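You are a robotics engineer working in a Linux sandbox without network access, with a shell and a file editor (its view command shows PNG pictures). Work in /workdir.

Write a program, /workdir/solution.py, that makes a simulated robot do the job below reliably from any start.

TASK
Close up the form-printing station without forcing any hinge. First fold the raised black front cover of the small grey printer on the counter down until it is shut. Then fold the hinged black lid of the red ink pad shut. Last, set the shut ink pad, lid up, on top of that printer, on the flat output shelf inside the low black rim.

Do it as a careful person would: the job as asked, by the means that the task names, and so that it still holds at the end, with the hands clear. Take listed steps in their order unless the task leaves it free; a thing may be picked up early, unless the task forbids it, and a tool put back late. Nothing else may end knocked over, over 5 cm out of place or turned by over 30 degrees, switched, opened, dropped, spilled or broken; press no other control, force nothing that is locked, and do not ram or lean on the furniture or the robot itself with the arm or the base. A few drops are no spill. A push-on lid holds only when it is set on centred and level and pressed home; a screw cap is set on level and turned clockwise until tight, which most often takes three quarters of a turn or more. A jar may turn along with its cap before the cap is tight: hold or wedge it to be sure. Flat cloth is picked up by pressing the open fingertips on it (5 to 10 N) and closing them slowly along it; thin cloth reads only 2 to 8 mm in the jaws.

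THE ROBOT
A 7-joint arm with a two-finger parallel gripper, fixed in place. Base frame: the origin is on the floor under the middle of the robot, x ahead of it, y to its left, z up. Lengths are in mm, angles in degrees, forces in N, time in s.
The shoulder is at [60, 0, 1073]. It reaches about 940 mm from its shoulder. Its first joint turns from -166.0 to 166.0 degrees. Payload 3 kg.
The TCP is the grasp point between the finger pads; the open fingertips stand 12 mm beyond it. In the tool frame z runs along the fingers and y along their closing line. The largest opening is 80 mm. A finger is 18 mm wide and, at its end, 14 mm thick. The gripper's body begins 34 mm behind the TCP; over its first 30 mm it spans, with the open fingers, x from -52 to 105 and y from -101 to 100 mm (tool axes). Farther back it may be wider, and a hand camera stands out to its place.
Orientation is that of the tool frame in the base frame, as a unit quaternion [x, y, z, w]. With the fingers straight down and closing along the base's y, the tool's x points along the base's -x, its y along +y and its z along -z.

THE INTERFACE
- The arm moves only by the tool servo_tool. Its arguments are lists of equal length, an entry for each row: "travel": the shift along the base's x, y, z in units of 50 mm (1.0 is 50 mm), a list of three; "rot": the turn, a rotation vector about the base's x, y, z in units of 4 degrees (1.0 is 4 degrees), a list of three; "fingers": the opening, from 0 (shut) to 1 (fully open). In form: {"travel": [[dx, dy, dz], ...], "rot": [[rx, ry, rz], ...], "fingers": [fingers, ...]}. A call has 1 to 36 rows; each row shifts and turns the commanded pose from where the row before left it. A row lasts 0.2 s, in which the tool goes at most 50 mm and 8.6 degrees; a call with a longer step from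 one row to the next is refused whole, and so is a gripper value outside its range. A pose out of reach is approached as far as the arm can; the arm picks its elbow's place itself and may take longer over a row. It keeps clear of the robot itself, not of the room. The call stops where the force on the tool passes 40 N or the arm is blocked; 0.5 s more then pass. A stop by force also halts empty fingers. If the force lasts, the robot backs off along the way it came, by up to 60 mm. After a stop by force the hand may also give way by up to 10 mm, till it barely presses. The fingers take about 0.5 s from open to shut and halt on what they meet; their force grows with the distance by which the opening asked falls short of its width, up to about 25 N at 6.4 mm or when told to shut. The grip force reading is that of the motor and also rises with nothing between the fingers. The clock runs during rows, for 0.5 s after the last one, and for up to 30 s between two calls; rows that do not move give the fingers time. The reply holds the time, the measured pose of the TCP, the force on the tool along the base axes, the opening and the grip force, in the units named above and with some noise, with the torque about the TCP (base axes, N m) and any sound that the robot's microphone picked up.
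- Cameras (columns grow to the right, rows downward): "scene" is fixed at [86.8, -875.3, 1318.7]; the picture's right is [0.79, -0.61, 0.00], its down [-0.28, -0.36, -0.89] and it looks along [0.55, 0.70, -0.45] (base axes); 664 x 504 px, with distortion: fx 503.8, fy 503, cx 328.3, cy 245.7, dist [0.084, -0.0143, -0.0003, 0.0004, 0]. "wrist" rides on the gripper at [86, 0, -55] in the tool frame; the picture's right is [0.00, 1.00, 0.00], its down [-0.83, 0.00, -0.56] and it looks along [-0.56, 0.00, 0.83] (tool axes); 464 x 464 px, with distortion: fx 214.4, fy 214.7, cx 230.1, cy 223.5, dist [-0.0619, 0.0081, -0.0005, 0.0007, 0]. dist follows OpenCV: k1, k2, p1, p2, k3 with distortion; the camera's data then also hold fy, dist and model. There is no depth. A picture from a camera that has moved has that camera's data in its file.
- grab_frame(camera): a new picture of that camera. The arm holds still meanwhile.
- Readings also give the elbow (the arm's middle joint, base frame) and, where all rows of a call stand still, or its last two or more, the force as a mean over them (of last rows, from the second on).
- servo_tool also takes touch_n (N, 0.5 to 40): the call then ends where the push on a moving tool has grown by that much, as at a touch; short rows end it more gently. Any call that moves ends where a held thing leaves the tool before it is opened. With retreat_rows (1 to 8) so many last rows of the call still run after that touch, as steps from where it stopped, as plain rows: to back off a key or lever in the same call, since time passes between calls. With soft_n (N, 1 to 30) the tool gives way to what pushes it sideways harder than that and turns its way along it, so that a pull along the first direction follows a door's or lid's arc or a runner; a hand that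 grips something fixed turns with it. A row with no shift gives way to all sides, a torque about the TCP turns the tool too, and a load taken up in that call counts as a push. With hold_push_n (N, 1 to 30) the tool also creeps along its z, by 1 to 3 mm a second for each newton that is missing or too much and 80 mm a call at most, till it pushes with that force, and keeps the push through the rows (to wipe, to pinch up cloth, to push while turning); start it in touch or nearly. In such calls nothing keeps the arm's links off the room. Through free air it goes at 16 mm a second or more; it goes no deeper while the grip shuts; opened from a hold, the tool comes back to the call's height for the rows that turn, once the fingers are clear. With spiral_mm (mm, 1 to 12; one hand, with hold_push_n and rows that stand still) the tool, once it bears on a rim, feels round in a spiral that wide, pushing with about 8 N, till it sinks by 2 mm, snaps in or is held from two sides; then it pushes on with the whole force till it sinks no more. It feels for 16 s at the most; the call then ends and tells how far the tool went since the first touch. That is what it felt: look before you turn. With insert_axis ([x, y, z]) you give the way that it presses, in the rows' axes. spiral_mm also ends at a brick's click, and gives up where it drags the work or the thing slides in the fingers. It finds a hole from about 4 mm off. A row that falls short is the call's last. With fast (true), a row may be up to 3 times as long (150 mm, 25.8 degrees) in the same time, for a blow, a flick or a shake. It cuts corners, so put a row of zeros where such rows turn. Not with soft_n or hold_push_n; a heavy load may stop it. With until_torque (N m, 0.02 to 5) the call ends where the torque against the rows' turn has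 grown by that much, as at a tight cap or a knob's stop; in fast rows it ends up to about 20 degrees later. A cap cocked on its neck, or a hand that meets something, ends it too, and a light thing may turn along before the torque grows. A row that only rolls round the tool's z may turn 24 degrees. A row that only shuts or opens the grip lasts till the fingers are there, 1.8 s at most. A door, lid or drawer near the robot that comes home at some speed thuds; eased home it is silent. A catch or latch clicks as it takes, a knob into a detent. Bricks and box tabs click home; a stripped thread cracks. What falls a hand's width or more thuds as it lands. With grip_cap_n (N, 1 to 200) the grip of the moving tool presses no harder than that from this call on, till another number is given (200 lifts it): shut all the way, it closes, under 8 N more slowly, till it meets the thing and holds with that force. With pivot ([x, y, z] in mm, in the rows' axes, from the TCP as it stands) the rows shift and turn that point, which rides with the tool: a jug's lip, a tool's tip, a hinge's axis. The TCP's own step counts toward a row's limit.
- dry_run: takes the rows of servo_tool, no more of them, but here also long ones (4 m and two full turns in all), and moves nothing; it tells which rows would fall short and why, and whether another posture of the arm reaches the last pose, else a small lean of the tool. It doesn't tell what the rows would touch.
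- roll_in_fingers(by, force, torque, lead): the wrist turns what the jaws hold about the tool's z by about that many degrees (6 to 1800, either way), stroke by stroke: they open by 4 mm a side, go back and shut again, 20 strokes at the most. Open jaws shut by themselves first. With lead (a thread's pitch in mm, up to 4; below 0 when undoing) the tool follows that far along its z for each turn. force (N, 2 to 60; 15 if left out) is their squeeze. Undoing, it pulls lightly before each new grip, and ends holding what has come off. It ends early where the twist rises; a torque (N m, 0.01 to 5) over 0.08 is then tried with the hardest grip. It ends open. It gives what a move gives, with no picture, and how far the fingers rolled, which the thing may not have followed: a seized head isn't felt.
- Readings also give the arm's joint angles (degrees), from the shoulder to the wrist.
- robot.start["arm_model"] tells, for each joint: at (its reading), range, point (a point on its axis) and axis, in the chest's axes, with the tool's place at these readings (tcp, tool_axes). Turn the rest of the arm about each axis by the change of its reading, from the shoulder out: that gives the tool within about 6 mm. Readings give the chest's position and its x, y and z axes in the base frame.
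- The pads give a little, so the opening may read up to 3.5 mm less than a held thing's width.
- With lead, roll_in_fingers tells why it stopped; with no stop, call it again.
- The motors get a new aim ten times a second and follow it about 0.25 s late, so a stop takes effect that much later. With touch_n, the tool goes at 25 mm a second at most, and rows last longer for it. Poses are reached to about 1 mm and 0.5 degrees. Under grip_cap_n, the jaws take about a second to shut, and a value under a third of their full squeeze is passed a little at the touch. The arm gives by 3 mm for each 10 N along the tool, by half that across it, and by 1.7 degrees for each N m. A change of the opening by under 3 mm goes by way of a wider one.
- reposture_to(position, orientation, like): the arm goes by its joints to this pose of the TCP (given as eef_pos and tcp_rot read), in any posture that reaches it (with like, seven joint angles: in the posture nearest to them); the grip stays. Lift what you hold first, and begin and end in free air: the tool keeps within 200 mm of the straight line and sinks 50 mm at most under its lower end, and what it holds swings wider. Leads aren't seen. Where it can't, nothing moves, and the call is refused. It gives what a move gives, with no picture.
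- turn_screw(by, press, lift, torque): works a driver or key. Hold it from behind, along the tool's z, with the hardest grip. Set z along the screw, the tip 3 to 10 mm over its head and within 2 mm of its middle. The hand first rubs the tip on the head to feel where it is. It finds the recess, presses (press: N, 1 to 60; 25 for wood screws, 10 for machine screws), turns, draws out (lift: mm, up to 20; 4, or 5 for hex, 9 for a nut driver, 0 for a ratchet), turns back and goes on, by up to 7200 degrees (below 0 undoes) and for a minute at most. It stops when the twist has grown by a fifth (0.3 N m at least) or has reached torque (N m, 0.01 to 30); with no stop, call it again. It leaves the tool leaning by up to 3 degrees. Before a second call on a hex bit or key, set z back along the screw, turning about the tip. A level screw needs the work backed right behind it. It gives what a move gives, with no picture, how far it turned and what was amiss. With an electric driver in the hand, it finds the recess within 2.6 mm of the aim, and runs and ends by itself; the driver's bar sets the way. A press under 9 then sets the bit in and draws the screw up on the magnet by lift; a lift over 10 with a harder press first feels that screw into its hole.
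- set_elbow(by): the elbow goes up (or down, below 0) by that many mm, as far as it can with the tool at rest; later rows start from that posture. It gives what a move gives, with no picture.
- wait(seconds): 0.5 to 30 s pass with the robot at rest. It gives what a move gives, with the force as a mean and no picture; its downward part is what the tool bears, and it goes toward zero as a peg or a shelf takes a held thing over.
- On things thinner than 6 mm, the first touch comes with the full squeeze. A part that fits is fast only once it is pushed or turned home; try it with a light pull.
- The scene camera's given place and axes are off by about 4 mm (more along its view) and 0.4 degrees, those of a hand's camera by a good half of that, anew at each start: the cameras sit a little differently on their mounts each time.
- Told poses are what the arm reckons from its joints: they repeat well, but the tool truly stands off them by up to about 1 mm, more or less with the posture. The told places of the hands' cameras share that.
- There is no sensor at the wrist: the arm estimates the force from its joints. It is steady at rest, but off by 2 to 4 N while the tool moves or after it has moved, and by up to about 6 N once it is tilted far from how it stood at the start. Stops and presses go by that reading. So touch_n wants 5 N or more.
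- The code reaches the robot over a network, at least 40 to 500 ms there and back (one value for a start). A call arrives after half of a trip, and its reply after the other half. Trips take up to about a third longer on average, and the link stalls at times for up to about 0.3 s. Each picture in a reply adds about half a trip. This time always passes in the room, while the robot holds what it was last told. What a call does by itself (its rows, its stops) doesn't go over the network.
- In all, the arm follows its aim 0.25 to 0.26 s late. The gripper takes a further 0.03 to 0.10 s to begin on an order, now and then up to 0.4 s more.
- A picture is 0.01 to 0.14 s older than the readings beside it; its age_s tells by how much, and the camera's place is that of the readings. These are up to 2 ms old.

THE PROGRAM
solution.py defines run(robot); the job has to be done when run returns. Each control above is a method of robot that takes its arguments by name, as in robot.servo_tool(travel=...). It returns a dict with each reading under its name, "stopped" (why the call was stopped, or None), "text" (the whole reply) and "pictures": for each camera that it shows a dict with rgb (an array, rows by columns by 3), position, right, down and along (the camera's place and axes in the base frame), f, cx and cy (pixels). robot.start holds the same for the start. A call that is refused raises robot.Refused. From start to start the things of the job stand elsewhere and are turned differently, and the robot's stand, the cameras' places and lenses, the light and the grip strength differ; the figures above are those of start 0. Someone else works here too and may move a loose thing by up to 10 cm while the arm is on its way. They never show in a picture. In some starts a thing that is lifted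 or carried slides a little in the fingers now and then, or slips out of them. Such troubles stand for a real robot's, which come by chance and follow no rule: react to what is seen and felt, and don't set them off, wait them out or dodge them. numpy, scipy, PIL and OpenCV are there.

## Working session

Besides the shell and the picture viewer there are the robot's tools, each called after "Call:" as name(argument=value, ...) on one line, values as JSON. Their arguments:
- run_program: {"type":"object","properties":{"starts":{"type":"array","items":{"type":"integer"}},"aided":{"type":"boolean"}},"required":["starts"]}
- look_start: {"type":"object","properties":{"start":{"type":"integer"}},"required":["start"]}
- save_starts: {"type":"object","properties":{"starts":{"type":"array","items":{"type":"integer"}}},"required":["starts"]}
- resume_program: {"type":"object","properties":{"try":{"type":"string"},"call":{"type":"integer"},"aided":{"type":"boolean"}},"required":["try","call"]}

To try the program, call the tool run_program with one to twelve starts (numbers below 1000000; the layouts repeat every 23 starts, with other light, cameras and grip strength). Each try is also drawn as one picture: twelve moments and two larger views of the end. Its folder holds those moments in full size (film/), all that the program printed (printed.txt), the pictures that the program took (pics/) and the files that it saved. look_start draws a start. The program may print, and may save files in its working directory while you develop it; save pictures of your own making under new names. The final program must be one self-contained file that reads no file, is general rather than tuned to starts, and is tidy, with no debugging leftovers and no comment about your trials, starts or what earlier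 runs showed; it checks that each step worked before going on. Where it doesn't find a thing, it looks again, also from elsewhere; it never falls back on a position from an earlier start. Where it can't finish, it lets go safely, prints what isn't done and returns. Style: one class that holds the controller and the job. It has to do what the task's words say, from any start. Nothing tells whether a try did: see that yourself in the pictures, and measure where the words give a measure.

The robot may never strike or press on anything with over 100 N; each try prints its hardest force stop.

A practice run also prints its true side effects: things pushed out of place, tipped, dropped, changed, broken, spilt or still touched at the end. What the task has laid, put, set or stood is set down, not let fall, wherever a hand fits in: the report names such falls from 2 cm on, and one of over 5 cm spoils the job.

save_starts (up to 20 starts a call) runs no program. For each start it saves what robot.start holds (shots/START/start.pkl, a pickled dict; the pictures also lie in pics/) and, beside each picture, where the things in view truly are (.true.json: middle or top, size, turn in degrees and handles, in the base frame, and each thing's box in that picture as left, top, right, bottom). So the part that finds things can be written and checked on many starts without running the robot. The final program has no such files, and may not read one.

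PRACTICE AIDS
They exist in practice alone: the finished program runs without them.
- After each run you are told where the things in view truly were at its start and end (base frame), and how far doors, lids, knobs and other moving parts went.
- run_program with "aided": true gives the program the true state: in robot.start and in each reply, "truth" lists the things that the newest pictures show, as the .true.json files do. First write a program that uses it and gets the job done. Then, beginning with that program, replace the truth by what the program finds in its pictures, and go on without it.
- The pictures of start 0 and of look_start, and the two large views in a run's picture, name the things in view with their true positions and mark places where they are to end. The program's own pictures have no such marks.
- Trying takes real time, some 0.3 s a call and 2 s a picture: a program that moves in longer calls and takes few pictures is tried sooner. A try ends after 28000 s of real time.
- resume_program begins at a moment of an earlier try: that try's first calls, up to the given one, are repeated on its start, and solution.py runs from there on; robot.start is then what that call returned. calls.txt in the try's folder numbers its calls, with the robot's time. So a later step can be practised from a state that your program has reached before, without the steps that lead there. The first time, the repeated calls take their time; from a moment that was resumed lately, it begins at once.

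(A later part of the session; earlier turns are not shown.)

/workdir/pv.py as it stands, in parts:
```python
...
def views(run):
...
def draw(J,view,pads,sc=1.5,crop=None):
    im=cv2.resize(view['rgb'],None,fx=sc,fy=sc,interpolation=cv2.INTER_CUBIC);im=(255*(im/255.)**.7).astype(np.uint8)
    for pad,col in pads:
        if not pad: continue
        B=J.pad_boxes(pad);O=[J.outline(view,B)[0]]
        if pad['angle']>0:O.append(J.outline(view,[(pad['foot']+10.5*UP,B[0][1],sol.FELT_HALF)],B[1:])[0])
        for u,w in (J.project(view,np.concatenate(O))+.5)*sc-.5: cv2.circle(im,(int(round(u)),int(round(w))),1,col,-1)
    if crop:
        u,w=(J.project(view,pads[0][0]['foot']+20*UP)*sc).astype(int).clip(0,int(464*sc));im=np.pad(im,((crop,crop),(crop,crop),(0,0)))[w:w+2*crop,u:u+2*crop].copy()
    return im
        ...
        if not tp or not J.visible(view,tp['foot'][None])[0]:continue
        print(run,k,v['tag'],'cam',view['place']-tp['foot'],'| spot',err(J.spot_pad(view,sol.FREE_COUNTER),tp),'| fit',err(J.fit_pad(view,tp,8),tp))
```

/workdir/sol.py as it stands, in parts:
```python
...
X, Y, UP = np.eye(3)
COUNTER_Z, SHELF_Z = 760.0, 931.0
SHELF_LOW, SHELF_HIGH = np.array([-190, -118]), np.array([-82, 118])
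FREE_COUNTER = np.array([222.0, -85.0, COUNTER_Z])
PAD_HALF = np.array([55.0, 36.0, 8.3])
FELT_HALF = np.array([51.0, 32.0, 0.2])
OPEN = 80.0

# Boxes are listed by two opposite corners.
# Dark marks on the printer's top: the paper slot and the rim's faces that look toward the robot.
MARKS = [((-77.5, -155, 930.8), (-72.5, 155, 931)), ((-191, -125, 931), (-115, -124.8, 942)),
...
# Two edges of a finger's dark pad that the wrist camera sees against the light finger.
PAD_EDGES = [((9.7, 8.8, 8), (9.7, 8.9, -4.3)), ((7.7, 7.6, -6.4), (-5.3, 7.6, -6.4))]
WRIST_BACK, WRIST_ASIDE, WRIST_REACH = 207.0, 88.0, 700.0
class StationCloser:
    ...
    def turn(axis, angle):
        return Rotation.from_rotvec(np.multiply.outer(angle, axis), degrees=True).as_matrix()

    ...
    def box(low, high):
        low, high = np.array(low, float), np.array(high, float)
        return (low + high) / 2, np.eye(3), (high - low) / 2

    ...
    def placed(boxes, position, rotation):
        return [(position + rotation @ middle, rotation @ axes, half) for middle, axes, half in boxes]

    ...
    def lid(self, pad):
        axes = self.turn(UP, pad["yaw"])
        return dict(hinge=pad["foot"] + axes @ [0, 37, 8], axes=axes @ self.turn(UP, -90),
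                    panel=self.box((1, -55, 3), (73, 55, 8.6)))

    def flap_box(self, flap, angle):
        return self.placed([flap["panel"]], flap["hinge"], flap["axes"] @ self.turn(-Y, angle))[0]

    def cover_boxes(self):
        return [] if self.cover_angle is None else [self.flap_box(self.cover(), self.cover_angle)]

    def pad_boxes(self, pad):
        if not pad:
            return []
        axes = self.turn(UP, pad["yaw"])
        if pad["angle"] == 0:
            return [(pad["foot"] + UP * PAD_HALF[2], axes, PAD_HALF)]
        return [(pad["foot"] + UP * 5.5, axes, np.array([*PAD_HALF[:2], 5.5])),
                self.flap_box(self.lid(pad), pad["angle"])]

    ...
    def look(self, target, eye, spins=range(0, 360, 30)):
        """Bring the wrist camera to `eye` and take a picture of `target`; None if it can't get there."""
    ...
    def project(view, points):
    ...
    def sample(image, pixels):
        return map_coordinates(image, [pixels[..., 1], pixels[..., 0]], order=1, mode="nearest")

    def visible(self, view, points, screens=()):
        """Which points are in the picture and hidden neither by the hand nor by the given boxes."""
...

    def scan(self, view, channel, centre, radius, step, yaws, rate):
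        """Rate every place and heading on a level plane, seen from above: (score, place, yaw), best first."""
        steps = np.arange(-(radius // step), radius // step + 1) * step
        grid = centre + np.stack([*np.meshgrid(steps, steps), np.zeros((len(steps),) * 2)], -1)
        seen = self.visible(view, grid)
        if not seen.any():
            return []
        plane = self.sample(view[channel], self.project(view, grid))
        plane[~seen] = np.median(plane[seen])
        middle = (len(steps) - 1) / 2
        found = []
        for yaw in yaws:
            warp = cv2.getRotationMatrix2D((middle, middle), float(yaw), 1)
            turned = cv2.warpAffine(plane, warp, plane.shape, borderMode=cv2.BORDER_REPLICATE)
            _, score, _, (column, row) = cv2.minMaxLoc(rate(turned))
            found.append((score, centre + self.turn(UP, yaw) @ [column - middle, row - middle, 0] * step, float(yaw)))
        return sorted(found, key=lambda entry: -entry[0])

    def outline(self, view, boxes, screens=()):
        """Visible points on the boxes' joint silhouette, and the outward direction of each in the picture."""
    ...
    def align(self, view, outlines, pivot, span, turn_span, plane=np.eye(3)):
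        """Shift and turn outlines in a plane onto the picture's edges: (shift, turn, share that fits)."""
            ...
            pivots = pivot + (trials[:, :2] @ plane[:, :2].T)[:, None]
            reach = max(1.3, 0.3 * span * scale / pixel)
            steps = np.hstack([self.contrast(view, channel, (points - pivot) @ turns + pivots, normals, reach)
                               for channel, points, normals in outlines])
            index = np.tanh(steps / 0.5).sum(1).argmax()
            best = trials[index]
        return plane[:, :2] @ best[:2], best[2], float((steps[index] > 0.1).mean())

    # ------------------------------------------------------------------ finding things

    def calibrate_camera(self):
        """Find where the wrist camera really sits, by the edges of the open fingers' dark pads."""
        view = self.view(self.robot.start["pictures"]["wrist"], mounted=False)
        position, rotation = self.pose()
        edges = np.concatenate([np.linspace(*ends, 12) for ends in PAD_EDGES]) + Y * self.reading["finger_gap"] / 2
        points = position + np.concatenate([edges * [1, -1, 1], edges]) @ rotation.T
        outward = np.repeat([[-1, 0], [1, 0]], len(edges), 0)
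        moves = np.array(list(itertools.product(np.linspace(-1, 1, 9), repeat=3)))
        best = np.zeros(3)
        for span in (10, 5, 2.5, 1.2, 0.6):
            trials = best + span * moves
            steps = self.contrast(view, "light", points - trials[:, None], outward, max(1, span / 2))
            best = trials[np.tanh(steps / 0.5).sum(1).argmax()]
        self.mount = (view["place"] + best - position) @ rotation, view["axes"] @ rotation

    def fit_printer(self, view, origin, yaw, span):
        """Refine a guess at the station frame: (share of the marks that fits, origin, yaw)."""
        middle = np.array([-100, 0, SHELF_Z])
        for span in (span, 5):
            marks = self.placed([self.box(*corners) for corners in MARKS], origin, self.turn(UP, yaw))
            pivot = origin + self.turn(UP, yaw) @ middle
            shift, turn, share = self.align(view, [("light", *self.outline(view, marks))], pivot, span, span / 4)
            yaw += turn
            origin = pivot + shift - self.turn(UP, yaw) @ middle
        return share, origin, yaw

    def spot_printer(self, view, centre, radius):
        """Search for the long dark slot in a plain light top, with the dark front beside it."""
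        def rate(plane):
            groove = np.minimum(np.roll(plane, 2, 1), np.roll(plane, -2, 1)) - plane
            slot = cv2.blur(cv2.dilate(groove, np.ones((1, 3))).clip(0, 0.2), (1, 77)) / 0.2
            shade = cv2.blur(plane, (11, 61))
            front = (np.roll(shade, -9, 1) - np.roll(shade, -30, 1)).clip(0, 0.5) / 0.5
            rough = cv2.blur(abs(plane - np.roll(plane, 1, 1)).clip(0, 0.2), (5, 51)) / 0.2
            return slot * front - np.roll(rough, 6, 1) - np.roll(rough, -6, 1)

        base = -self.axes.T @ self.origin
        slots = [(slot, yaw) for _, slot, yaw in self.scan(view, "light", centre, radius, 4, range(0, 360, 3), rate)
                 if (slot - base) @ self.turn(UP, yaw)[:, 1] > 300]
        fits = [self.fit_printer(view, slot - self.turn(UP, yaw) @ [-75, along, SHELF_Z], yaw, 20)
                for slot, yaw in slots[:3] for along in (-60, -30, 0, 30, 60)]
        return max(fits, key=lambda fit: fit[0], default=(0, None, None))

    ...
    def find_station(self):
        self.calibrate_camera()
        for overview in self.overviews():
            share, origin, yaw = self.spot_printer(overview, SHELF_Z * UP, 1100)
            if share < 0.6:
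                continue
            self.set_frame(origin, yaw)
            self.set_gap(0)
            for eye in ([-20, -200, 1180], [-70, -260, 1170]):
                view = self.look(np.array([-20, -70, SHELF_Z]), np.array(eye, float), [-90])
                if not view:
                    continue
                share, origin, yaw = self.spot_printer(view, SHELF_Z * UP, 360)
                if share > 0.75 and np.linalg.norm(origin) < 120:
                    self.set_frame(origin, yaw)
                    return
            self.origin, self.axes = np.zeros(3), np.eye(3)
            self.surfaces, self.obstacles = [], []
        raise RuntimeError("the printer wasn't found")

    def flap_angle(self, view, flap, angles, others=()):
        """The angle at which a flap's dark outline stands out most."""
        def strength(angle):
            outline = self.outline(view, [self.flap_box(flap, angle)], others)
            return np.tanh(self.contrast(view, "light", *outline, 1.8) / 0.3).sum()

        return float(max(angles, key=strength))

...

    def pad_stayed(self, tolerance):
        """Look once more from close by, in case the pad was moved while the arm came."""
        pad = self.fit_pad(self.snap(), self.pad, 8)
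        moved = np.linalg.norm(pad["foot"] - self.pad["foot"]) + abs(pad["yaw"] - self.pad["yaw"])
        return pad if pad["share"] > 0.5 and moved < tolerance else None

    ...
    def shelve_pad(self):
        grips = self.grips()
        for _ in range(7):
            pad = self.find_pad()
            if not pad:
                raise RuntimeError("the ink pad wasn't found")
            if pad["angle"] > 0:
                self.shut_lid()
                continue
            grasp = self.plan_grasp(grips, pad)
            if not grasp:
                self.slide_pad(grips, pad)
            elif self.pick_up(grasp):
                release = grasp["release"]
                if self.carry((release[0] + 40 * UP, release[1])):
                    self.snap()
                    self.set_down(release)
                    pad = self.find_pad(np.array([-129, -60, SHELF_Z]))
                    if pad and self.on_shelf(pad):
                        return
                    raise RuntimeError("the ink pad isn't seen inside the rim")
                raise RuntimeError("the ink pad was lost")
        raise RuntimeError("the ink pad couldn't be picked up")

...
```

View /workdir/v/a.png

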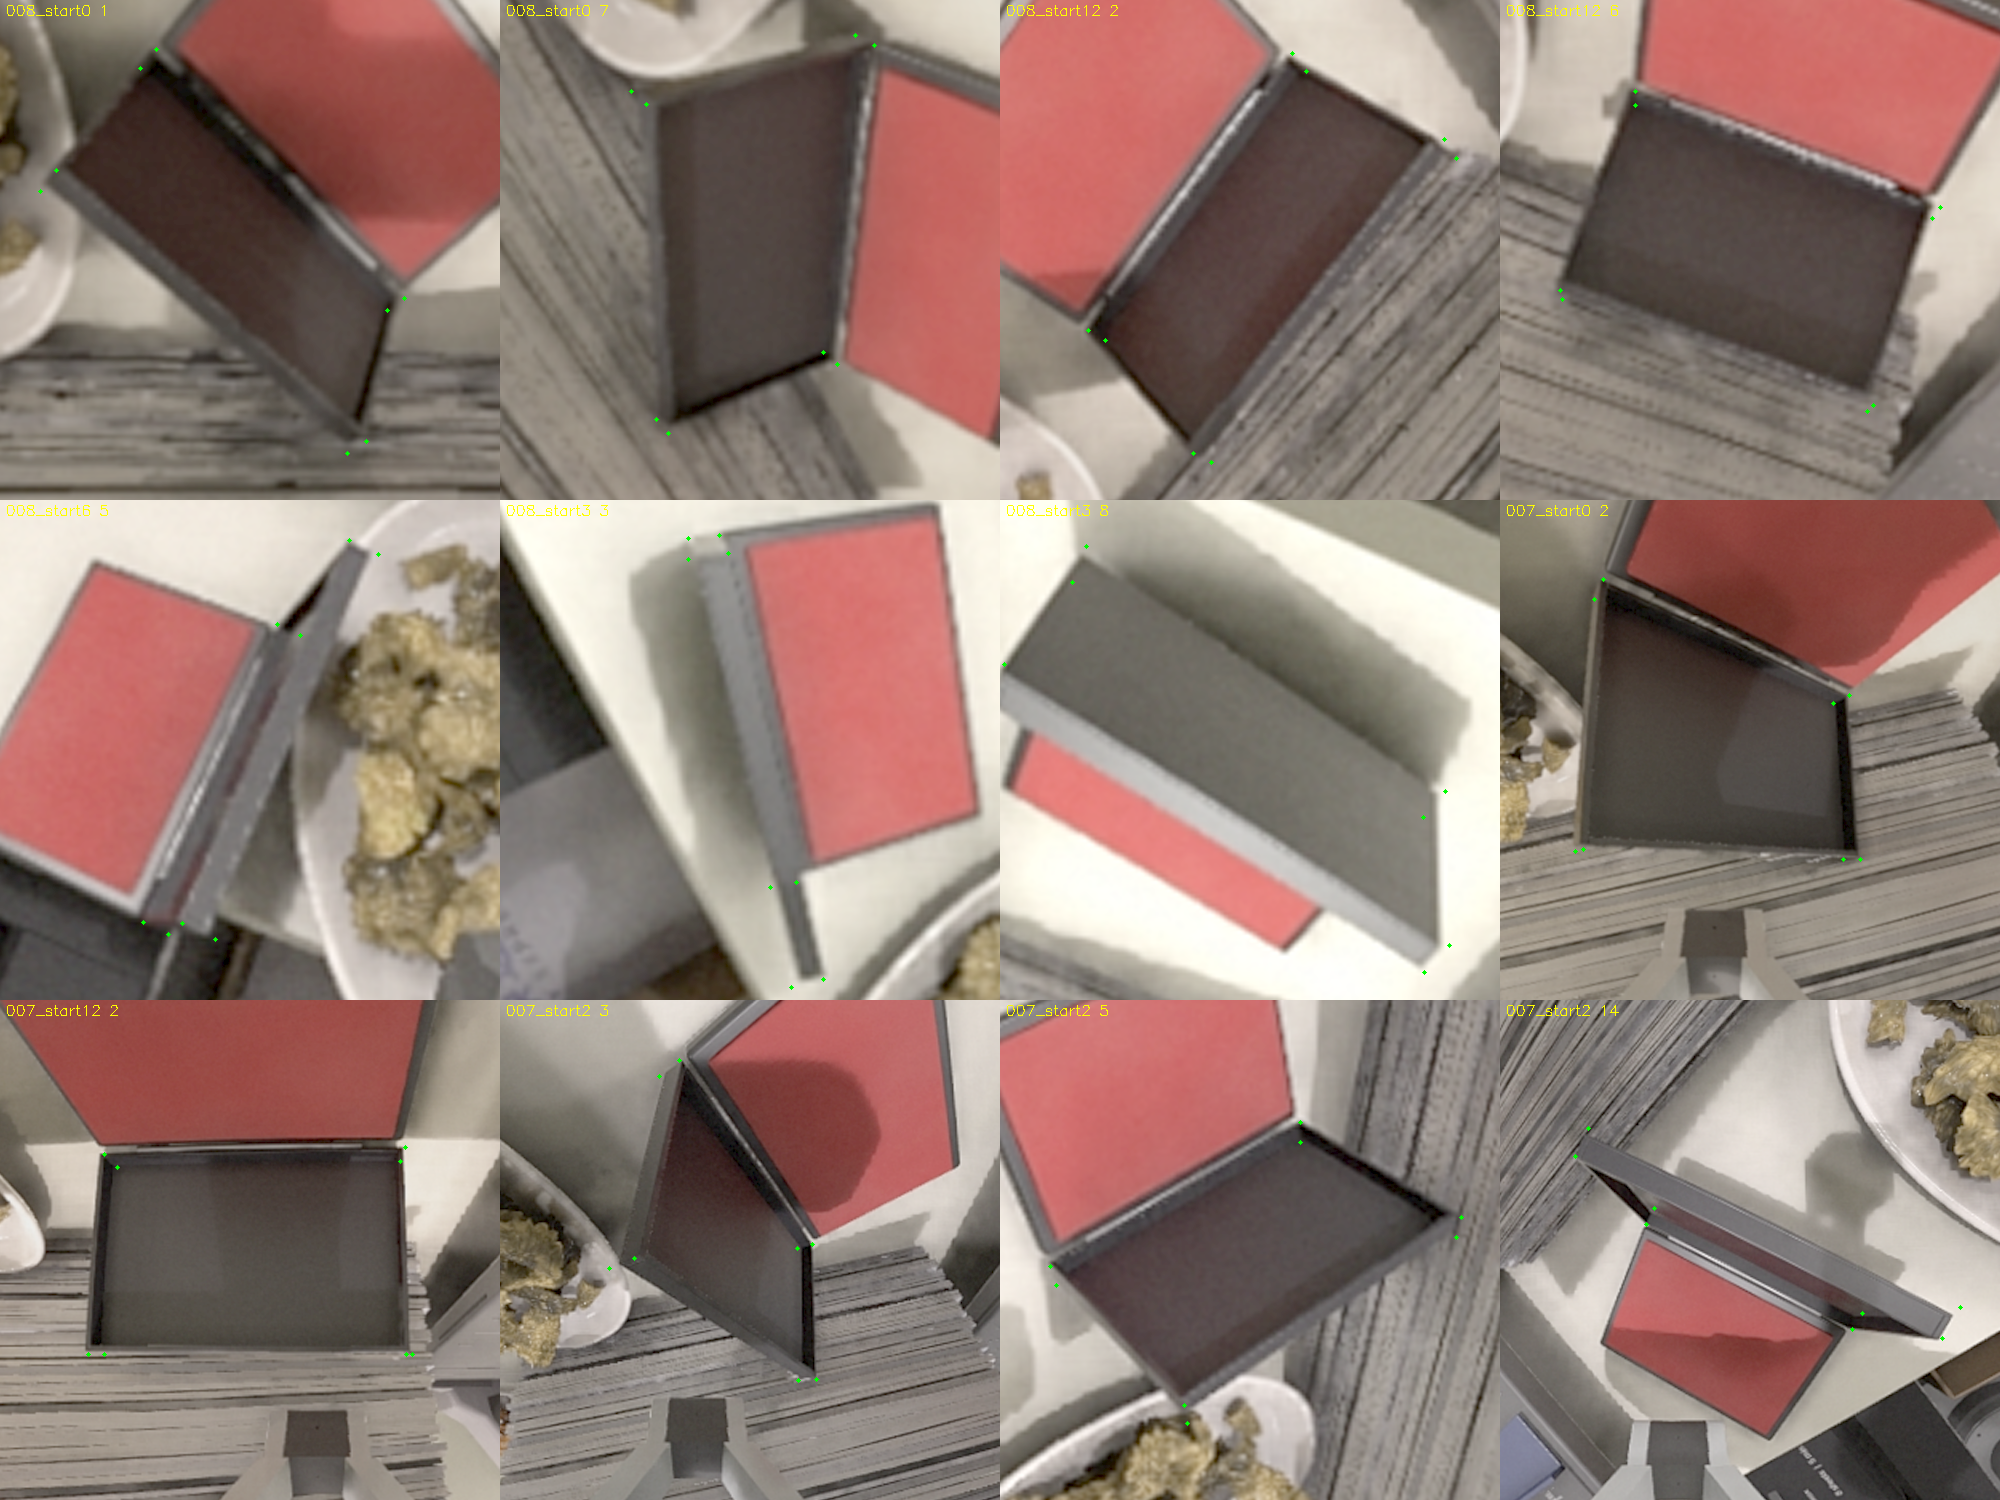

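```bash
cd /workdir && export OMP_NUM_THREADS=1 OPENBLAS_NUM_THREADS=1 && cat > t11.py <<'E'
from pv import *
from scipy.optimize import minimize
import copy
D=[]
for run in '008_start0 008_start2 008_start3 007_start0 008_start6 008_start12 007_start2 007_start12'.split():
    for k,J,view,tp,v in views(run):
        if tp and np.linalg.norm(view['place']-tp['foot'])<340 and tp['angle']>0: D.append([view,dict(tp),tp])
print(len(D))
def edges(view,boxes,screens=()):
    out=[]
    for index,(middle,axes,half) in enumerate(boxes):
        eye=(view['place']-middle)@axes;others=[*boxes[:index],*boxes[index+1:],*screens]
        for k,a,b in itertools.product(range(3),(-1,1),(-1,1)):
            i,j=(k+1)%3,(k+2)%3
            f=int(a*eye[i]>half[i])+int(b*eye[j]>half[j])
            if not f or half[k]<10:continue
            e=middle+a*half[i]*axes[:,i]+b*half[j]*axes[:,j]+np.outer(np.linspace(-.9,.9,16)*half[k],axes[:,k])
            o=np.cross(axes[:,k],e[0]-view['place']);o*=np.sign(o@(e[0]-middle))/np.linalg.norm(o)
            e=e[J.visible(view,e+(f==1)*1.5*o,others)]
            if len(e)<4:continue
            px=J.project(view,e);n=(J.project(view,e+axes[:,k])-px)[:,::-1]*[1,-1];n*=np.sign((n*(J.project(view,e+o)-px)).sum(-1))[:,None];n/=np.linalg.norm(n,axis=1,keepdims=True)
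            out.append((index,k,a,b,f,e,n,o))
    return out
def model(pad,m):
    A=J.turn(UP,pad['yaw']);base=J.placed([J.box((-m[0],-m[1],0),(m[0],m[1],m[2]))],pad['foot'],A)[0];felt=J.placed([J.box((-m[3],-m[4],m[2]),(m[3],m[4],m[5]))],pad['foot'],A)[0]
    l=J.lid(pad);l['panel']=J.box((m[6],-m[8],m[9]),(m[7],m[8],m[10]));return base,felt,J.flap_box(l,pad['angle'])
m=np.array([54.5,35.5,8,51,32,11,1,72,54.5,0,8.])
for it in range(3):
  for d in D:
    B=model(d[1],m);E=edges(d[0],[B[1]],[B[2]]);E=[e for e in E if e[4]==1]
    sh,t,_=J.align(d[0],[('red',np.concatenate([e[5] for e in E]),np.concatenate([e[6] for e in E]))],d[1]['foot'],3,2);d[1]=dict(d[1],foot=d[1]['foot']+sh,yaw=d[1]['yaw']+t)
  A=[];b=[];lab=[]
  for view,pad,tp in D:
    B=model(pad,m);dB=[model(pad,m+e) for e in np.eye(11)]
    for idx,k,a,bb,f,e,n,o in edges(view,list(B)):
        if idx==1 and f==2:continue
        px=J.project(view,e);mm=np.linalg.norm(J.project(view,e+o)-px,axis=1).mean();t=np.arange(-2.5,2.51,.1)
        im=view['red'] if idx==1 else np.exp(view['light'])/100
        prof=J.sample(im,px[:,None]+n[:,None]*(t*mm)[:,None]).mean(0);g=abs(np.gradient(prof))/.1;q=g.argmax()
        if q in(0,1,49,50) or g[q]<.08*mm:continue
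        w=g.clip(g[q]*.6)-g[q]*.6;off=(w*t).sum()/w.sum();i,j=(k+1)%3,(k+2)%3
        P=lambda X:X[0]+a*X[2][i]*X[1][:,i]+bb*X[2][j]*X[1][:,j]
        A.append([(P(x[idx])-P(B[idx]))@o for x in dB]);b.append(off)
  A=np.array(A);b=np.array(b);w=np.ones(len(b))
  for _ in range(10):
    x=np.linalg.solve(A.T@(A*w[:,None])+.3*np.eye(11),A.T@(b*w));w=1/(1+((b-A@x)/.6)**2)
  m=m+x;print(m.round(1).tolist(),len(b),np.median(abs(b)),np.median(abs(b-A@x)))
E=np.array([d[1]['foot']-d[2]['foot'] for d in D]);print(E.mean(0),E.std(0))
E
python t11.py
```

```text
37
[54.6, 36.5, 6.9, 50.3, 31.3, 10.6, 0.1, 71.0, 54.5, 0.2, 7.6] 450 0.6857507947353878 0.4542904602641602
[54.9, 36.3, 5.9, 50.5, 31.4, 10.0, -0.7, 70.6, 54.6, 0.4, 7.6] 431 0.4214385551792145 0.35407189652335713
[55.2, 36.5, 5.1, 50.6, 31.5, 9.3, -1.5, 70.0, 54.7, 0.7, 8.1] 435 0.4439714405636355 0.36766979211975903
[0.3 0.9 0. ] [1.1 0.9 0. ]
```

```bash
cd /workdir && export OMP_NUM_THREADS=1 OPENBLAS_NUM_THREADS=1 && python - <<'E'
s=open('sol.py').read()
s=s.replace('''PAD_HALF = np.array([55.0, 36.0, 8.3])
FELT_HALF = np.array([51.0, 32.0, 0.2])
''','''PAD_HALF = np.array([55.0, 36.0, 8.0])
''')
s=s.replace('''FREE_COUNTER = np.array([222.0, -85.0, COUNTER_Z])
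''','')
s=s.replace('''# Dark marks on''','''# Where the middle of the ink pad's underside may be: on the free counter, or on the printer.
FREE_COUNTER = ((104, -170, COUNTER_Z), (340, 0, COUNTER_Z))
PRINTER_TOP = ((-190, -180, SHELF_Z), (0, 120, SHELF_Z))
# The open pad's tray and felt in its own frame (the hinge is toward y), and its lid from the hinge.
TRAY, FELT = ((-55, -36, 0), (55, 36, 7.5)), ((-50.6, -31.5, 7.5), (50.6, 31.5, 10.2))
LID = ((0.5, -54.6, 0.2), (71.5, 54.6, 8))
# Dark marks on''')
s=s.replace('''                    panel=self.box((1, -55, 3), (73, 55, 8.6)))''','''                    panel=self.box(*LID))''')
s=s.replace('''        return [(pad["foot"] + UP * 5.5, axes, np.array([*PAD_HALF[:2], 5.5])),
                self.flap_box(self.lid(pad), pad["angle"])]''','''        base = self.placed([self.box(*FELT), self.box(*TRAY)], pad["foot"], axes)
        return [*base, self.flap_box(self.lid(pad), pad["angle"])]''')
a=s.index("    def scan(self");b=s.index("    # ------------------------------------------------------------------ finding things")
s=s[:a]+'''    def scan(self, view, channel, area, step, yaws, rate):
        """Rate every place and heading in a level box, seen from above: (score, place, yaw), best first."""
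        centre, _, half = area
        count = int((np.linalg.norm(half) + 70) / step)
        steps = np.arange(-count, count + 1) * step
        offsets = np.stack([*np.meshgrid(steps, steps), np.zeros((len(steps),) * 2)], -1)
        seen = self.visible(view, centre + offsets)
        allowed = (seen & (abs(offsets) <= half).all(-1)).astype(np.uint8)
        if not allowed.any():
            return []
        plane = self.sample(view[channel], self.project(view, centre + offsets))
        plane[~seen] = np.median(plane[seen])
        found = []
        for yaw in yaws:
            warp = cv2.getRotationMatrix2D((count, count), float(yaw), 1)
            rating = rate(cv2.warpAffine(plane, warp, plane.shape, borderMode=cv2.BORDER_REPLICATE))
            _, score, _, (column, row) = cv2.minMaxLoc(rating, cv2.warpAffine(allowed, warp, plane.shape))
            found.append((score, centre + self.turn(UP, yaw) @ [column - count, row - count, 0] * step, float(yaw)))
        return sorted(found, key=lambda entry: -entry[0])

    def edges(self, view, boxes, screens=(), glossy=False):
        """The visible pieces of the boxes' outline: (points, outward directions in the picture, doubt).

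        Doubt is what an edge counts that shows the wrong way round. Glossy boxes may be lighter than
        what lies behind them, and they also show the edges between their faces.
        """
        points, normals, doubts = [np.zeros((0, 4, 3))], [np.zeros((0, 4, 2))], []
        for index, (middle, axes, half) in enumerate(boxes):
            eye = (view["place"] - middle) @ axes
            others = [*boxes[:index], *boxes[index + 1:], *screens]
            for k, a, b in itertools.product(range(3), (-1, 1), (-1, 1)):
                i, j = (k + 1) % 3, (k + 2) % 3
                faces = int(a * eye[i] > half[i]) + int(b * eye[j] > half[j])
                if not 1 <= faces <= 1 + glossy or half[k] < 5:
                    continue
                count = 4 * int(np.clip(half[k] / 8, 1, 9))
                along = ((np.arange(count).reshape(-1, 4, 1) + 0.5) * 2 / count - 1) * half[k]
                edge = middle + a * half[i] * axes[:, i] + b * half[j] * axes[:, j] + along * axes[:, k]
                out = np.cross(axes[:, k], edge[0, 0] - view["place"])
                out *= np.sign(out @ (edge[0, 0] - middle)) / np.linalg.norm(out)
                edge = edge[self.visible(view, edge + 2 * out, others).all(1)]
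                pixels = self.project(view, edge)
                normal = (self.project(view, edge + axes[:, k]) - pixels)[..., ::-1] * [1, -1]
                normal *= np.sign((normal * (self.project(view, edge + out) - pixels)).sum(-1, keepdims=True))
                points.append(edge)
                normals.append(normal / (np.linalg.norm(normal, axis=-1, keepdims=True) + 1e-9))
                doubts += [faces / 2 if glossy else -1] * len(edge)
        return np.concatenate(points), np.concatenate(normals), np.array(doubts)

    def contrast(self, view, channel, points, normals, doubts, reach):
        """How much darker, or redder, the picture is just inside each piece of edge than just outside."""
        pixels = self.project(view, points)
        outside, inside = (self.sample(view[channel], pixels + side * reach * normals).mean(-1) for side in (1, -1))
        step = outside - inside if channel == "light" else inside - outside
        return np.maximum(step, -doubts * step)

    def align(self, view, outlines, pivot, span, turn_span, plane=np.eye(3)):
        """Shift and turn outlines in a plane onto the picture's edges: (shift, turn, share that fits)."""
        if sum(len(outline[1]) for outline in outlines) < 4:
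            return np.zeros(3), 0.0, 0.0
        moves = np.array(list(itertools.product(np.linspace(-1, 1, 7), repeat=3))) * [span, span, turn_span]
        pixel = np.linalg.norm(pivot - view["place"]) / view["f"]
        best = np.zeros(3)
        for scale in (1, 0.5, 0.25, 0.1, 0.04):
            trials = best + moves * scale
            turns = self.turn(-plane[:, 2], trials[:, 2])[:, None]
            pivots = pivot + (trials[:, :2] @ plane[:, :2].T)[:, None, None]
            reach = max(1.3, 0.3 * span * scale / pixel)
            steps = np.hstack([self.contrast(view, channel, (points - pivot) @ turns + pivots, *rest, reach)
                               for channel, points, *rest in outlines])
            index = np.tanh(steps / 0.5).sum(1).argmax()
            best = trials[index]
        plain = np.hstack([outline[3] for outline in outlines]) < 1
        return plane[:, :2] @ best[:2], best[2], float((steps[index, plain] > 0.1).sum() / max(plain.sum(), 4))

'''+s[b:]
s=s.replace('''        edges = np.concatenate([np.linspace(*ends, 12) for ends in PAD_EDGES]) + Y * self.reading["finger_gap"] / 2
        points = position + np.concatenate([edges * [1, -1, 1], edges]) @ rotation.T
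        outward = np.repeat([[-1, 0], [1, 0]], len(edges), 0)
''','''        edges = np.array([np.linspace(*ends, 12) for ends in FINGER_EDGES]) + Y * self.reading["finger_gap"] / 2
        points = position + np.concatenate([edges * [1, -1, 1], edges]).reshape(-1, 1, 3) @ rotation.T
        outward = np.repeat([[[-1, 0]], [[1, 0]]], len(points) // 2, 0)
''').replace("points - trials[:, None], outward, max","points - trials[:, None, None], outward, -1, max").replace("PAD_EDGES","FINGER_EDGES")
s=s.replace('*self.outline(view, marks))]','*self.edges(view, marks))]')
s=s.replace("def spot_printer(self, view, centre, radius):","def spot_printer(self, view, radius):").replace("self.spot_printer(overview, SHELF_Z * UP, 1100)","self.spot_printer(overview, 1000)").replace("self.spot_printer(view, SHELF_Z * UP, 360)","self.spot_printer(view, 220)")
s=s.replace('''        slots = [(slot, yaw) for _, slot, yaw in self.scan(view, "light", centre, radius, 4, range(0, 360, 3), rate)''','''        area = self.box((-radius, -radius, SHELF_Z), (radius, radius, SHELF_Z))
        slots = [(slot, yaw) for _, slot, yaw in self.scan(view, "light", area, 4, range(0, 360, 3), rate)''')
a=s.index("    def flap_angle(self");b=s.index("    def pad_stayed")
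s=s[:a]+'''    def flap_angle(self, view, flap, angles, screens=()):
        """The angle at which a flap's edges stand out most: (their strength, that angle)."""
        def strength(angle):
            steps = self.contrast(view, "light", *self.edges(view, [self.flap_box(flap, angle)], screens, True), 1.5)
            return (np.tanh(steps / 0.25) - 0.3).sum()

        return max((strength(angle), float(angle)) for angle in angles)

    def fit_pad(self, view, pad, span):
        """Refine a guess at the ink pad's place; `share` tells how much of its outline the picture shows."""
        for span in (span, 3):
            boxes = self.pad_boxes(pad)
            if pad["angle"] == 0:
                outlines = [("light", *self.edges(view, boxes, self.cover_boxes(), True))]
            else:
                outlines = [("red", *self.edges(view, boxes[:1], boxes[2:] + self.cover_boxes()))]
            shift, turn, share = self.align(view, outlines, pad["foot"], span, 0.8 * span)
            pad = dict(pad, foot=pad["foot"] + shift, yaw=pad["yaw"] + turn, share=share)
        return pad

    def spot_pad(self, view, area):
        """Search a level area for the open pad's red felt, or else for the shut pad's oblong top."""
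        def red(plane):
            return cv2.blur(plane, (51, 31))

        def oblong(plane):
            sides = []
            for axis, half, length in ((0, 18, (45, 1)), (1, 27, (1, 29))):
                step = cv2.blur(np.roll(plane, 2, axis) - np.roll(plane, -2, axis), length)
                sides += [np.roll(np.tanh(np.maximum(way * step, -0.4 * way * step) / 0.3), way * half, axis)
                          for way in (1, -1)]
            rough = cv2.blur(abs(cv2.Laplacian(plane, -1)), (47, 29))
            return np.mean(sides, 0) + np.min(sides, 0) - 10 * rough

        middle, axes, half = self.box(*area)
        fits = []
        for score, felt, yaw in self.scan(view, "red", (middle + 10 * UP, axes, half), 2, range(0, 180, 4), red)[:1]:
            for side in (0, 180) if score > 0.08 else ():
                pad = dict(foot=felt - 10 * UP, yaw=yaw + side, angle=90)
                for span, angles in ((14, np.arange(8, 179, 3)), (6, np.arange(8, 179, 2)), (3, None)):
                    pad = self.fit_pad(view, pad, span)
                    angles = pad["angle"] + np.arange(-3, 3.1, 0.5) if angles is None else angles
                    strength, pad["angle"] = self.flap_angle(view, self.lid(pad), angles, self.pad_boxes(pad)[:2])
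                fits.append((strength + 20 * pad["share"], pad))
        if not fits:
            for _, top, yaw in self.scan(view, "light", (middle + 16 * UP, axes, half), 2, range(0, 180, 4), oblong)[:3]:
                pad = self.fit_pad(view, dict(foot=top - 16 * UP, yaw=yaw, angle=0), 6)
                fits.append((pad["share"], pad))
        return max(fits, key=lambda fit: fit[0])[1] if fits else None

    def find_pad(self, area=FREE_COUNTER):
        """Look at the ink pad from above, and from other sides until its outline is plain."""
        around = self.box(*area)[0]
        for eye in ([0, -65, 240], [-50, -130, 210], [70, -120, 210], [0, -90, 330]):
            view = self.look(around, around + eye)
            pad = view and self.spot_pad(view, area)
            if pad and pad["share"] > 0.7:
                self.pad = pad
                return pad
        return None

'''+s[b:]
s=s.replace("self.find_pad(np.array([-129, -60, SHELF_Z]))","self.find_pad(PRINTER_TOP)")
open('sol.py','w').write(s)
p=open('pv.py').read()
p=p.replace("""B=J.pad_boxes(pad);O=[J.outline(view,B)[0]]
        if pad['angle']>0:O.append(J.outline(view,[(pad['foot']+10.5*UP,B[0][1],sol.FELT_HALF)],B[1:])[0])""","B=J.pad_boxes(pad);O=[J.edges(view,B,(),True)[0].reshape(-1,3)]")
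p=p.replace("        print(run,k,v['tag']","        if np.linalg.norm(view['place']-tp['foot'])>440:continue\n        print(run,k,v['tag']").replace("J.spot_pad(view,sol.FREE_COUNTER)","J.spot_pad(view,sol.FREE_COUNTER if tp['foot'][2]<900 else sol.PRINTER_TOP)")
open('pv.py','w').write(p)
E
time (python pv.py 008_start0 008_start2 008_start3 007_start0 > a.txt & python pv.py 008_start6 008_start12 007_start2 007_start12 > b.txt; wait); cat a.txt b.txt | sed 's/| fit.*share/| fitshare/; s/_start/_/'
```

```text
008_0 1  cam [  4.1 -69.  301.3] | spot [1.4 0.2] yaw 0.7 ang 103/105 share 1.00 | fitshare 1.00
008_0 2  cam [  6.1 -89.1 281.9] | spot [0.7 0.2] yaw -0.1 ang 103/105 share 1.00 | fitshare 1.00
008_0 3  cam [ -83.1 -121.4  322.3] | spot [ 1.1 -0.4] yaw -0.1 ang 102/105 share 1.00 | fitshare 1.00
008_0 5  cam [ 114.8 -123.   298.4] | spot [-0.4  0.9] yaw -0.0 ang 104/105 share 1.00 | fitshare 1.00
008_0 6  cam [123.2 -43.5 369.5] | spot [-1.6  0.4] yaw 179.3 ang 8/105 share 1.00 | fitshare 1.00
008_0 7  cam [  21. -201.  242.] | spot [1.  0.4] yaw 0.3 ang 104/105 share 1.00 | fitshare 1.00
008_0 8  cam [   2.9 -220.1  242.2] | spot [ 2.  -0.3] yaw 0.2 ang 104/105 share 1.00 | fitshare 1.00
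008_2 1  cam [ 19.9 -62.1 305.5] | spot [ 1.1 -0.3] yaw -0.2 ang 104/105 share 1.00 | fitshare 1.00
008_2 2  cam [ 22.  -82.5 286.8] | spot [-0.5 -0.1] yaw -0.3 ang 104/105 share 1.00 | fitshare 1.00
008_2 3  cam [ -70.3 -115.1  324.5] | spot [-1.8  0.5] yaw -0.3 ang 104/105 share 1.00 | fitshare 1.00
008_2 5  cam [140.7 -37.2 375. ] | spot [-1.7  3.3] yaw -0.2 ang 104/105 share 1.00 | fitshare 1.00
008_2 6  cam [  35.7 -197.3  243.4] | spot [0.7 2.1] yaw -0.8 ang 104/105 share 1.00 | fitshare 1.00
008_2 7  cam [  16.6 -216.3  243.8] | spot [1.1 1.1] yaw -0.4 ang 104/105 share 1.00 | fitshare 1.00
008_2 8  cam [-84.8 -92.2 394.8] | spot [ 1.9 -0.4] yaw -0.1 ang 106/105 share 1.00 | fitshare 1.00
008_3 1  cam [ -9.8 -54.9 294.2] | spot [1.3 0.7] yaw 0.2 ang 105/105 share 1.00 | fitshare 1.00
008_3 2  cam [ -8.9 -74.8 274.5] | spot [0.7 1.1] yaw 0.2 ang 106/105 share 1.00 | fitshare 1.00
008_3 3  cam [ -97.3 -106.4  312.9] | spot [-0.7  0.5] yaw 0.3 ang 104/105 share 1.00 | fitshare 1.00
008_3 4  cam [ -9.5  29.9 433.6] | spot [0.3 2.7] yaw 0.4 ang 5/105 share 0.00 | fitshare 1.00
008_3 5  cam [  98.3 -106.3  293.2] | spot [-0.6  2. ] yaw 0.2 ang 106/105 share 1.00 | fitshare 1.00
008_3 6  cam [105.4 -28.6 365. ] | spot [-0.1  3.1] yaw -0.0 ang 106/105 share 1.00 | fitshare 1.00
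008_3 7  cam [   7.2 -184.8  235.3] | spot [0.9 0.2] yaw 0.3 ang 104/105 share 1.00 | fitshare 1.00
008_3 8  cam [ -11.3 -203.6  236.7] | spot [ 5.1 18.6] yaw 24.0 ang 76/105 share 0.00 | fitshare 1.00
008_3 9  cam [-110.4  -84.9  384. ] | spot [ 1. -0.] yaw 0.4 ang 104/105 share 1.00 | fitshare 1.00
007_0 1 spot cam [  9.3 -71.8 241.6] | spot [0.3 0. ] yaw 0.0 ang 104/105 share 1.00 | fitshare 1.00
007_0 2 stay cam [ 35.1 -69.1 105. ] | spot [ 0.9 -0.4] yaw 0.2 ang 106/105 share 1.00 | fitshare 1.00
007_0 7 spot cam [ 58.7 -29.7 240.6] | spot [-0.7  0. ] yaw 0.5 ang 156/151 share 1.00 | fitshare 1.00
008_6 1  cam [-30.6 -28.2 298.2] | spot [0.9 0.8] yaw 0.1 ang 104/105 share 1.00 | fitshare 1.00
008_6 2  cam [-31.9 -45.7 279.2] | spot [0.5 1.2] yaw -0.5 ang 104/105 share 1.00 | fitshare 1.00
008_6 3  cam [-121.1  -78.5  317. ] | spot [ 1.5 -0. ] yaw 0.0 ang 104/105 share 1.00 | fitshare 1.00
008_6 5  cam [ 76.4 -74.2 297.5] | spot [-0.9  1.3] yaw -0.3 ang 105/105 share 1.00 | fitshare 1.00
008_6 6  cam [ 88.5   3.9 367.8] | spot [-0.3 -0.3] yaw 0.6 ang 104/105 share 1.00 | fitshare 1.00
008_6 7  cam [ -12.6 -156.4  239.3] | spot [-0.3  1.9] yaw -0.1 ang 105/105 share 1.00 | fitshare 1.00
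008_6 8  cam [ -33.2 -176.5  238. ] | spot [0.2 1.7] yaw -0.1 ang 105/105 share 1.00 | fitshare 1.00
008_12 1  cam [ -0.2 -52.5 303.3] | spot [ 2.  -0.2] yaw -0.6 ang 104/105 share 1.00 | fitshare 1.00
008_12 2  cam [  3.6 -74.8 283.3] | spot [ 1.2 -0.3] yaw 0.1 ang 103/105 share 1.00 | fitshare 1.00
008_12 3  cam [ -87.6 -107.7  319.4] | spot [-1.  1.] yaw -0.1 ang 104/105 share 1.00 | fitshare 1.00
008_12 4  cam [117.1 -29.4 370.8] | spot [1.1 2.7] yaw -0.3 ang 104/105 share 1.00 | fitshare 1.00
008_12 5  cam [  16.4 -185.9  242.5] | spot [1.7 1.3] yaw -0.1 ang 102/105 share 1.00 | fitshare 1.00
008_12 6  cam [  -2.7 -206.2  242.6] | spot [1.8 0.1] yaw -0.2 ang 100/105 share 1.00 | fitshare 1.00
007_2 2 spot cam [ 27.8 -68.9 245. ] | spot [-1.7  0.8] yaw -0.2 ang 105/105 share 1.00 | fitshare 1.00
007_2 3 stay cam [ 50.5 -80.9 130. ] | spot [-0. -1.] yaw -0.6 ang 104/105 share 0.93 | fitshare 0.93
007_2 5 spot cam [ -24.8 -132.5  215.7] | spot [-0.8  0.6] yaw -0.2 ang 102/105 share 1.00 | fitshare 1.00
007_2 6 spot cam [  97.5 -121.7  214.8] | spot [-1.8 -0.1] yaw -0.0 ang 105/105 share 1.00 | fitshare 1.00
007_2 7 spot cam [ 27.3 -91.6 335.1] | spot [-1.2 -0.1] yaw -0.3 ang 104/105 share 1.00 | fitshare 1.00
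007_2 11 stay cam [ 38.1 -87.4 134.8] | spot [-0.7  1. ] yaw -0.5 ang 106/105 share 1.00 | fitshare 1.00
007_2 14 stay cam [ 60.5  15.5 172.8] | spot [-1.4  0.7] yaw -0.4 ang 106/105 share 1.00 | fitshare 1.00
007_2 15 spot cam [ 22.2 -70.3 244.3] | spot [-0.8  2.5] yaw -0.3 ang 104/105 share 1.00 | fitshare 1.00
007_2 16 stay cam [ 97.7 -83.3 133.6] | spot [-0.9  0.9] yaw -0.6 ang 104/105 share 1.00 | fitshare 1.00
007_2 17 spot cam [ 25.7 -68.7 243.7] | spot [-0.5  0.7] yaw -0.2 ang 0/0 share 1.00 | fitshare 1.00
007_2 18 spot cam [ -25.9 -134.4  212.6] | spot [-1.3  1.4] yaw -1.0 ang 0/0 share 1.00 | fitshare 1.00
007_2 19 stay cam [ 60.6  40.  137.7] | spot [-94.8  61.3] yaw -22.3 ang 0/0 share 0.47 | fitshare 0.69
007_2 20 spot cam [ 23.8 -44.2 244.5] | spot [0.1 1.4] yaw 0.6 ang 0/0 share 0.95 | fitshare 0.95
007_2 21 spot cam [ -27.7 -110.9  212.4] | spot [-1.2  1.1] yaw -0.4 ang 0/0 share 0.95 | fitshare 0.95
007_2 22 stay cam [  4.4   2.  149. ] | spot [-0.5  0.7] yaw 0.7 ang 0/0 share 0.95 | fitshare 0.95
007_2 23 spot cam [ 27.7 -44.3 243.9] | spot [-1.3  0.9] yaw 0.5 ang 0/0 share 1.00 | fitshare 1.00
007_2 24 spot cam [ -23.  -108.5  215.4] | spot [-1.2  0.1] yaw 0.6 ang 0/0 share 1.00 | fitshare 1.00
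007_2 25 spot cam [ 99.2 -98.4 214.3] | spot [-0.6  0.9] yaw 1.0 ang 0/0 share 1.00 | fitshare 1.00
007_12 1 spot cam [  1.6 -62.4 239.9] | spot [1.4 2. ] yaw -0.1 ang 104/105 share 1.00 | fitshare 1.00
007_12 2 stay cam [-24.9 -53.9 108.7] | spot [1.  0.2] yaw -0.4 ang 104/105 share 1.00 | fitshare 1.00
007_12 5 spot cam [  6.1 -60.3 243. ] | spot [-0.7  0.5] yaw -0.0 ang 104/105 share 1.00 | fitshare 1.00
007_12 6 stay cam [ -4.4 -45.8 106.4] | spot [1.3 0. ] yaw -0.1 ang 106/105 share 1.00 | fitshare 1.00
real	0m33.438s
user	1m3.689s
sys	0m0.552s
```

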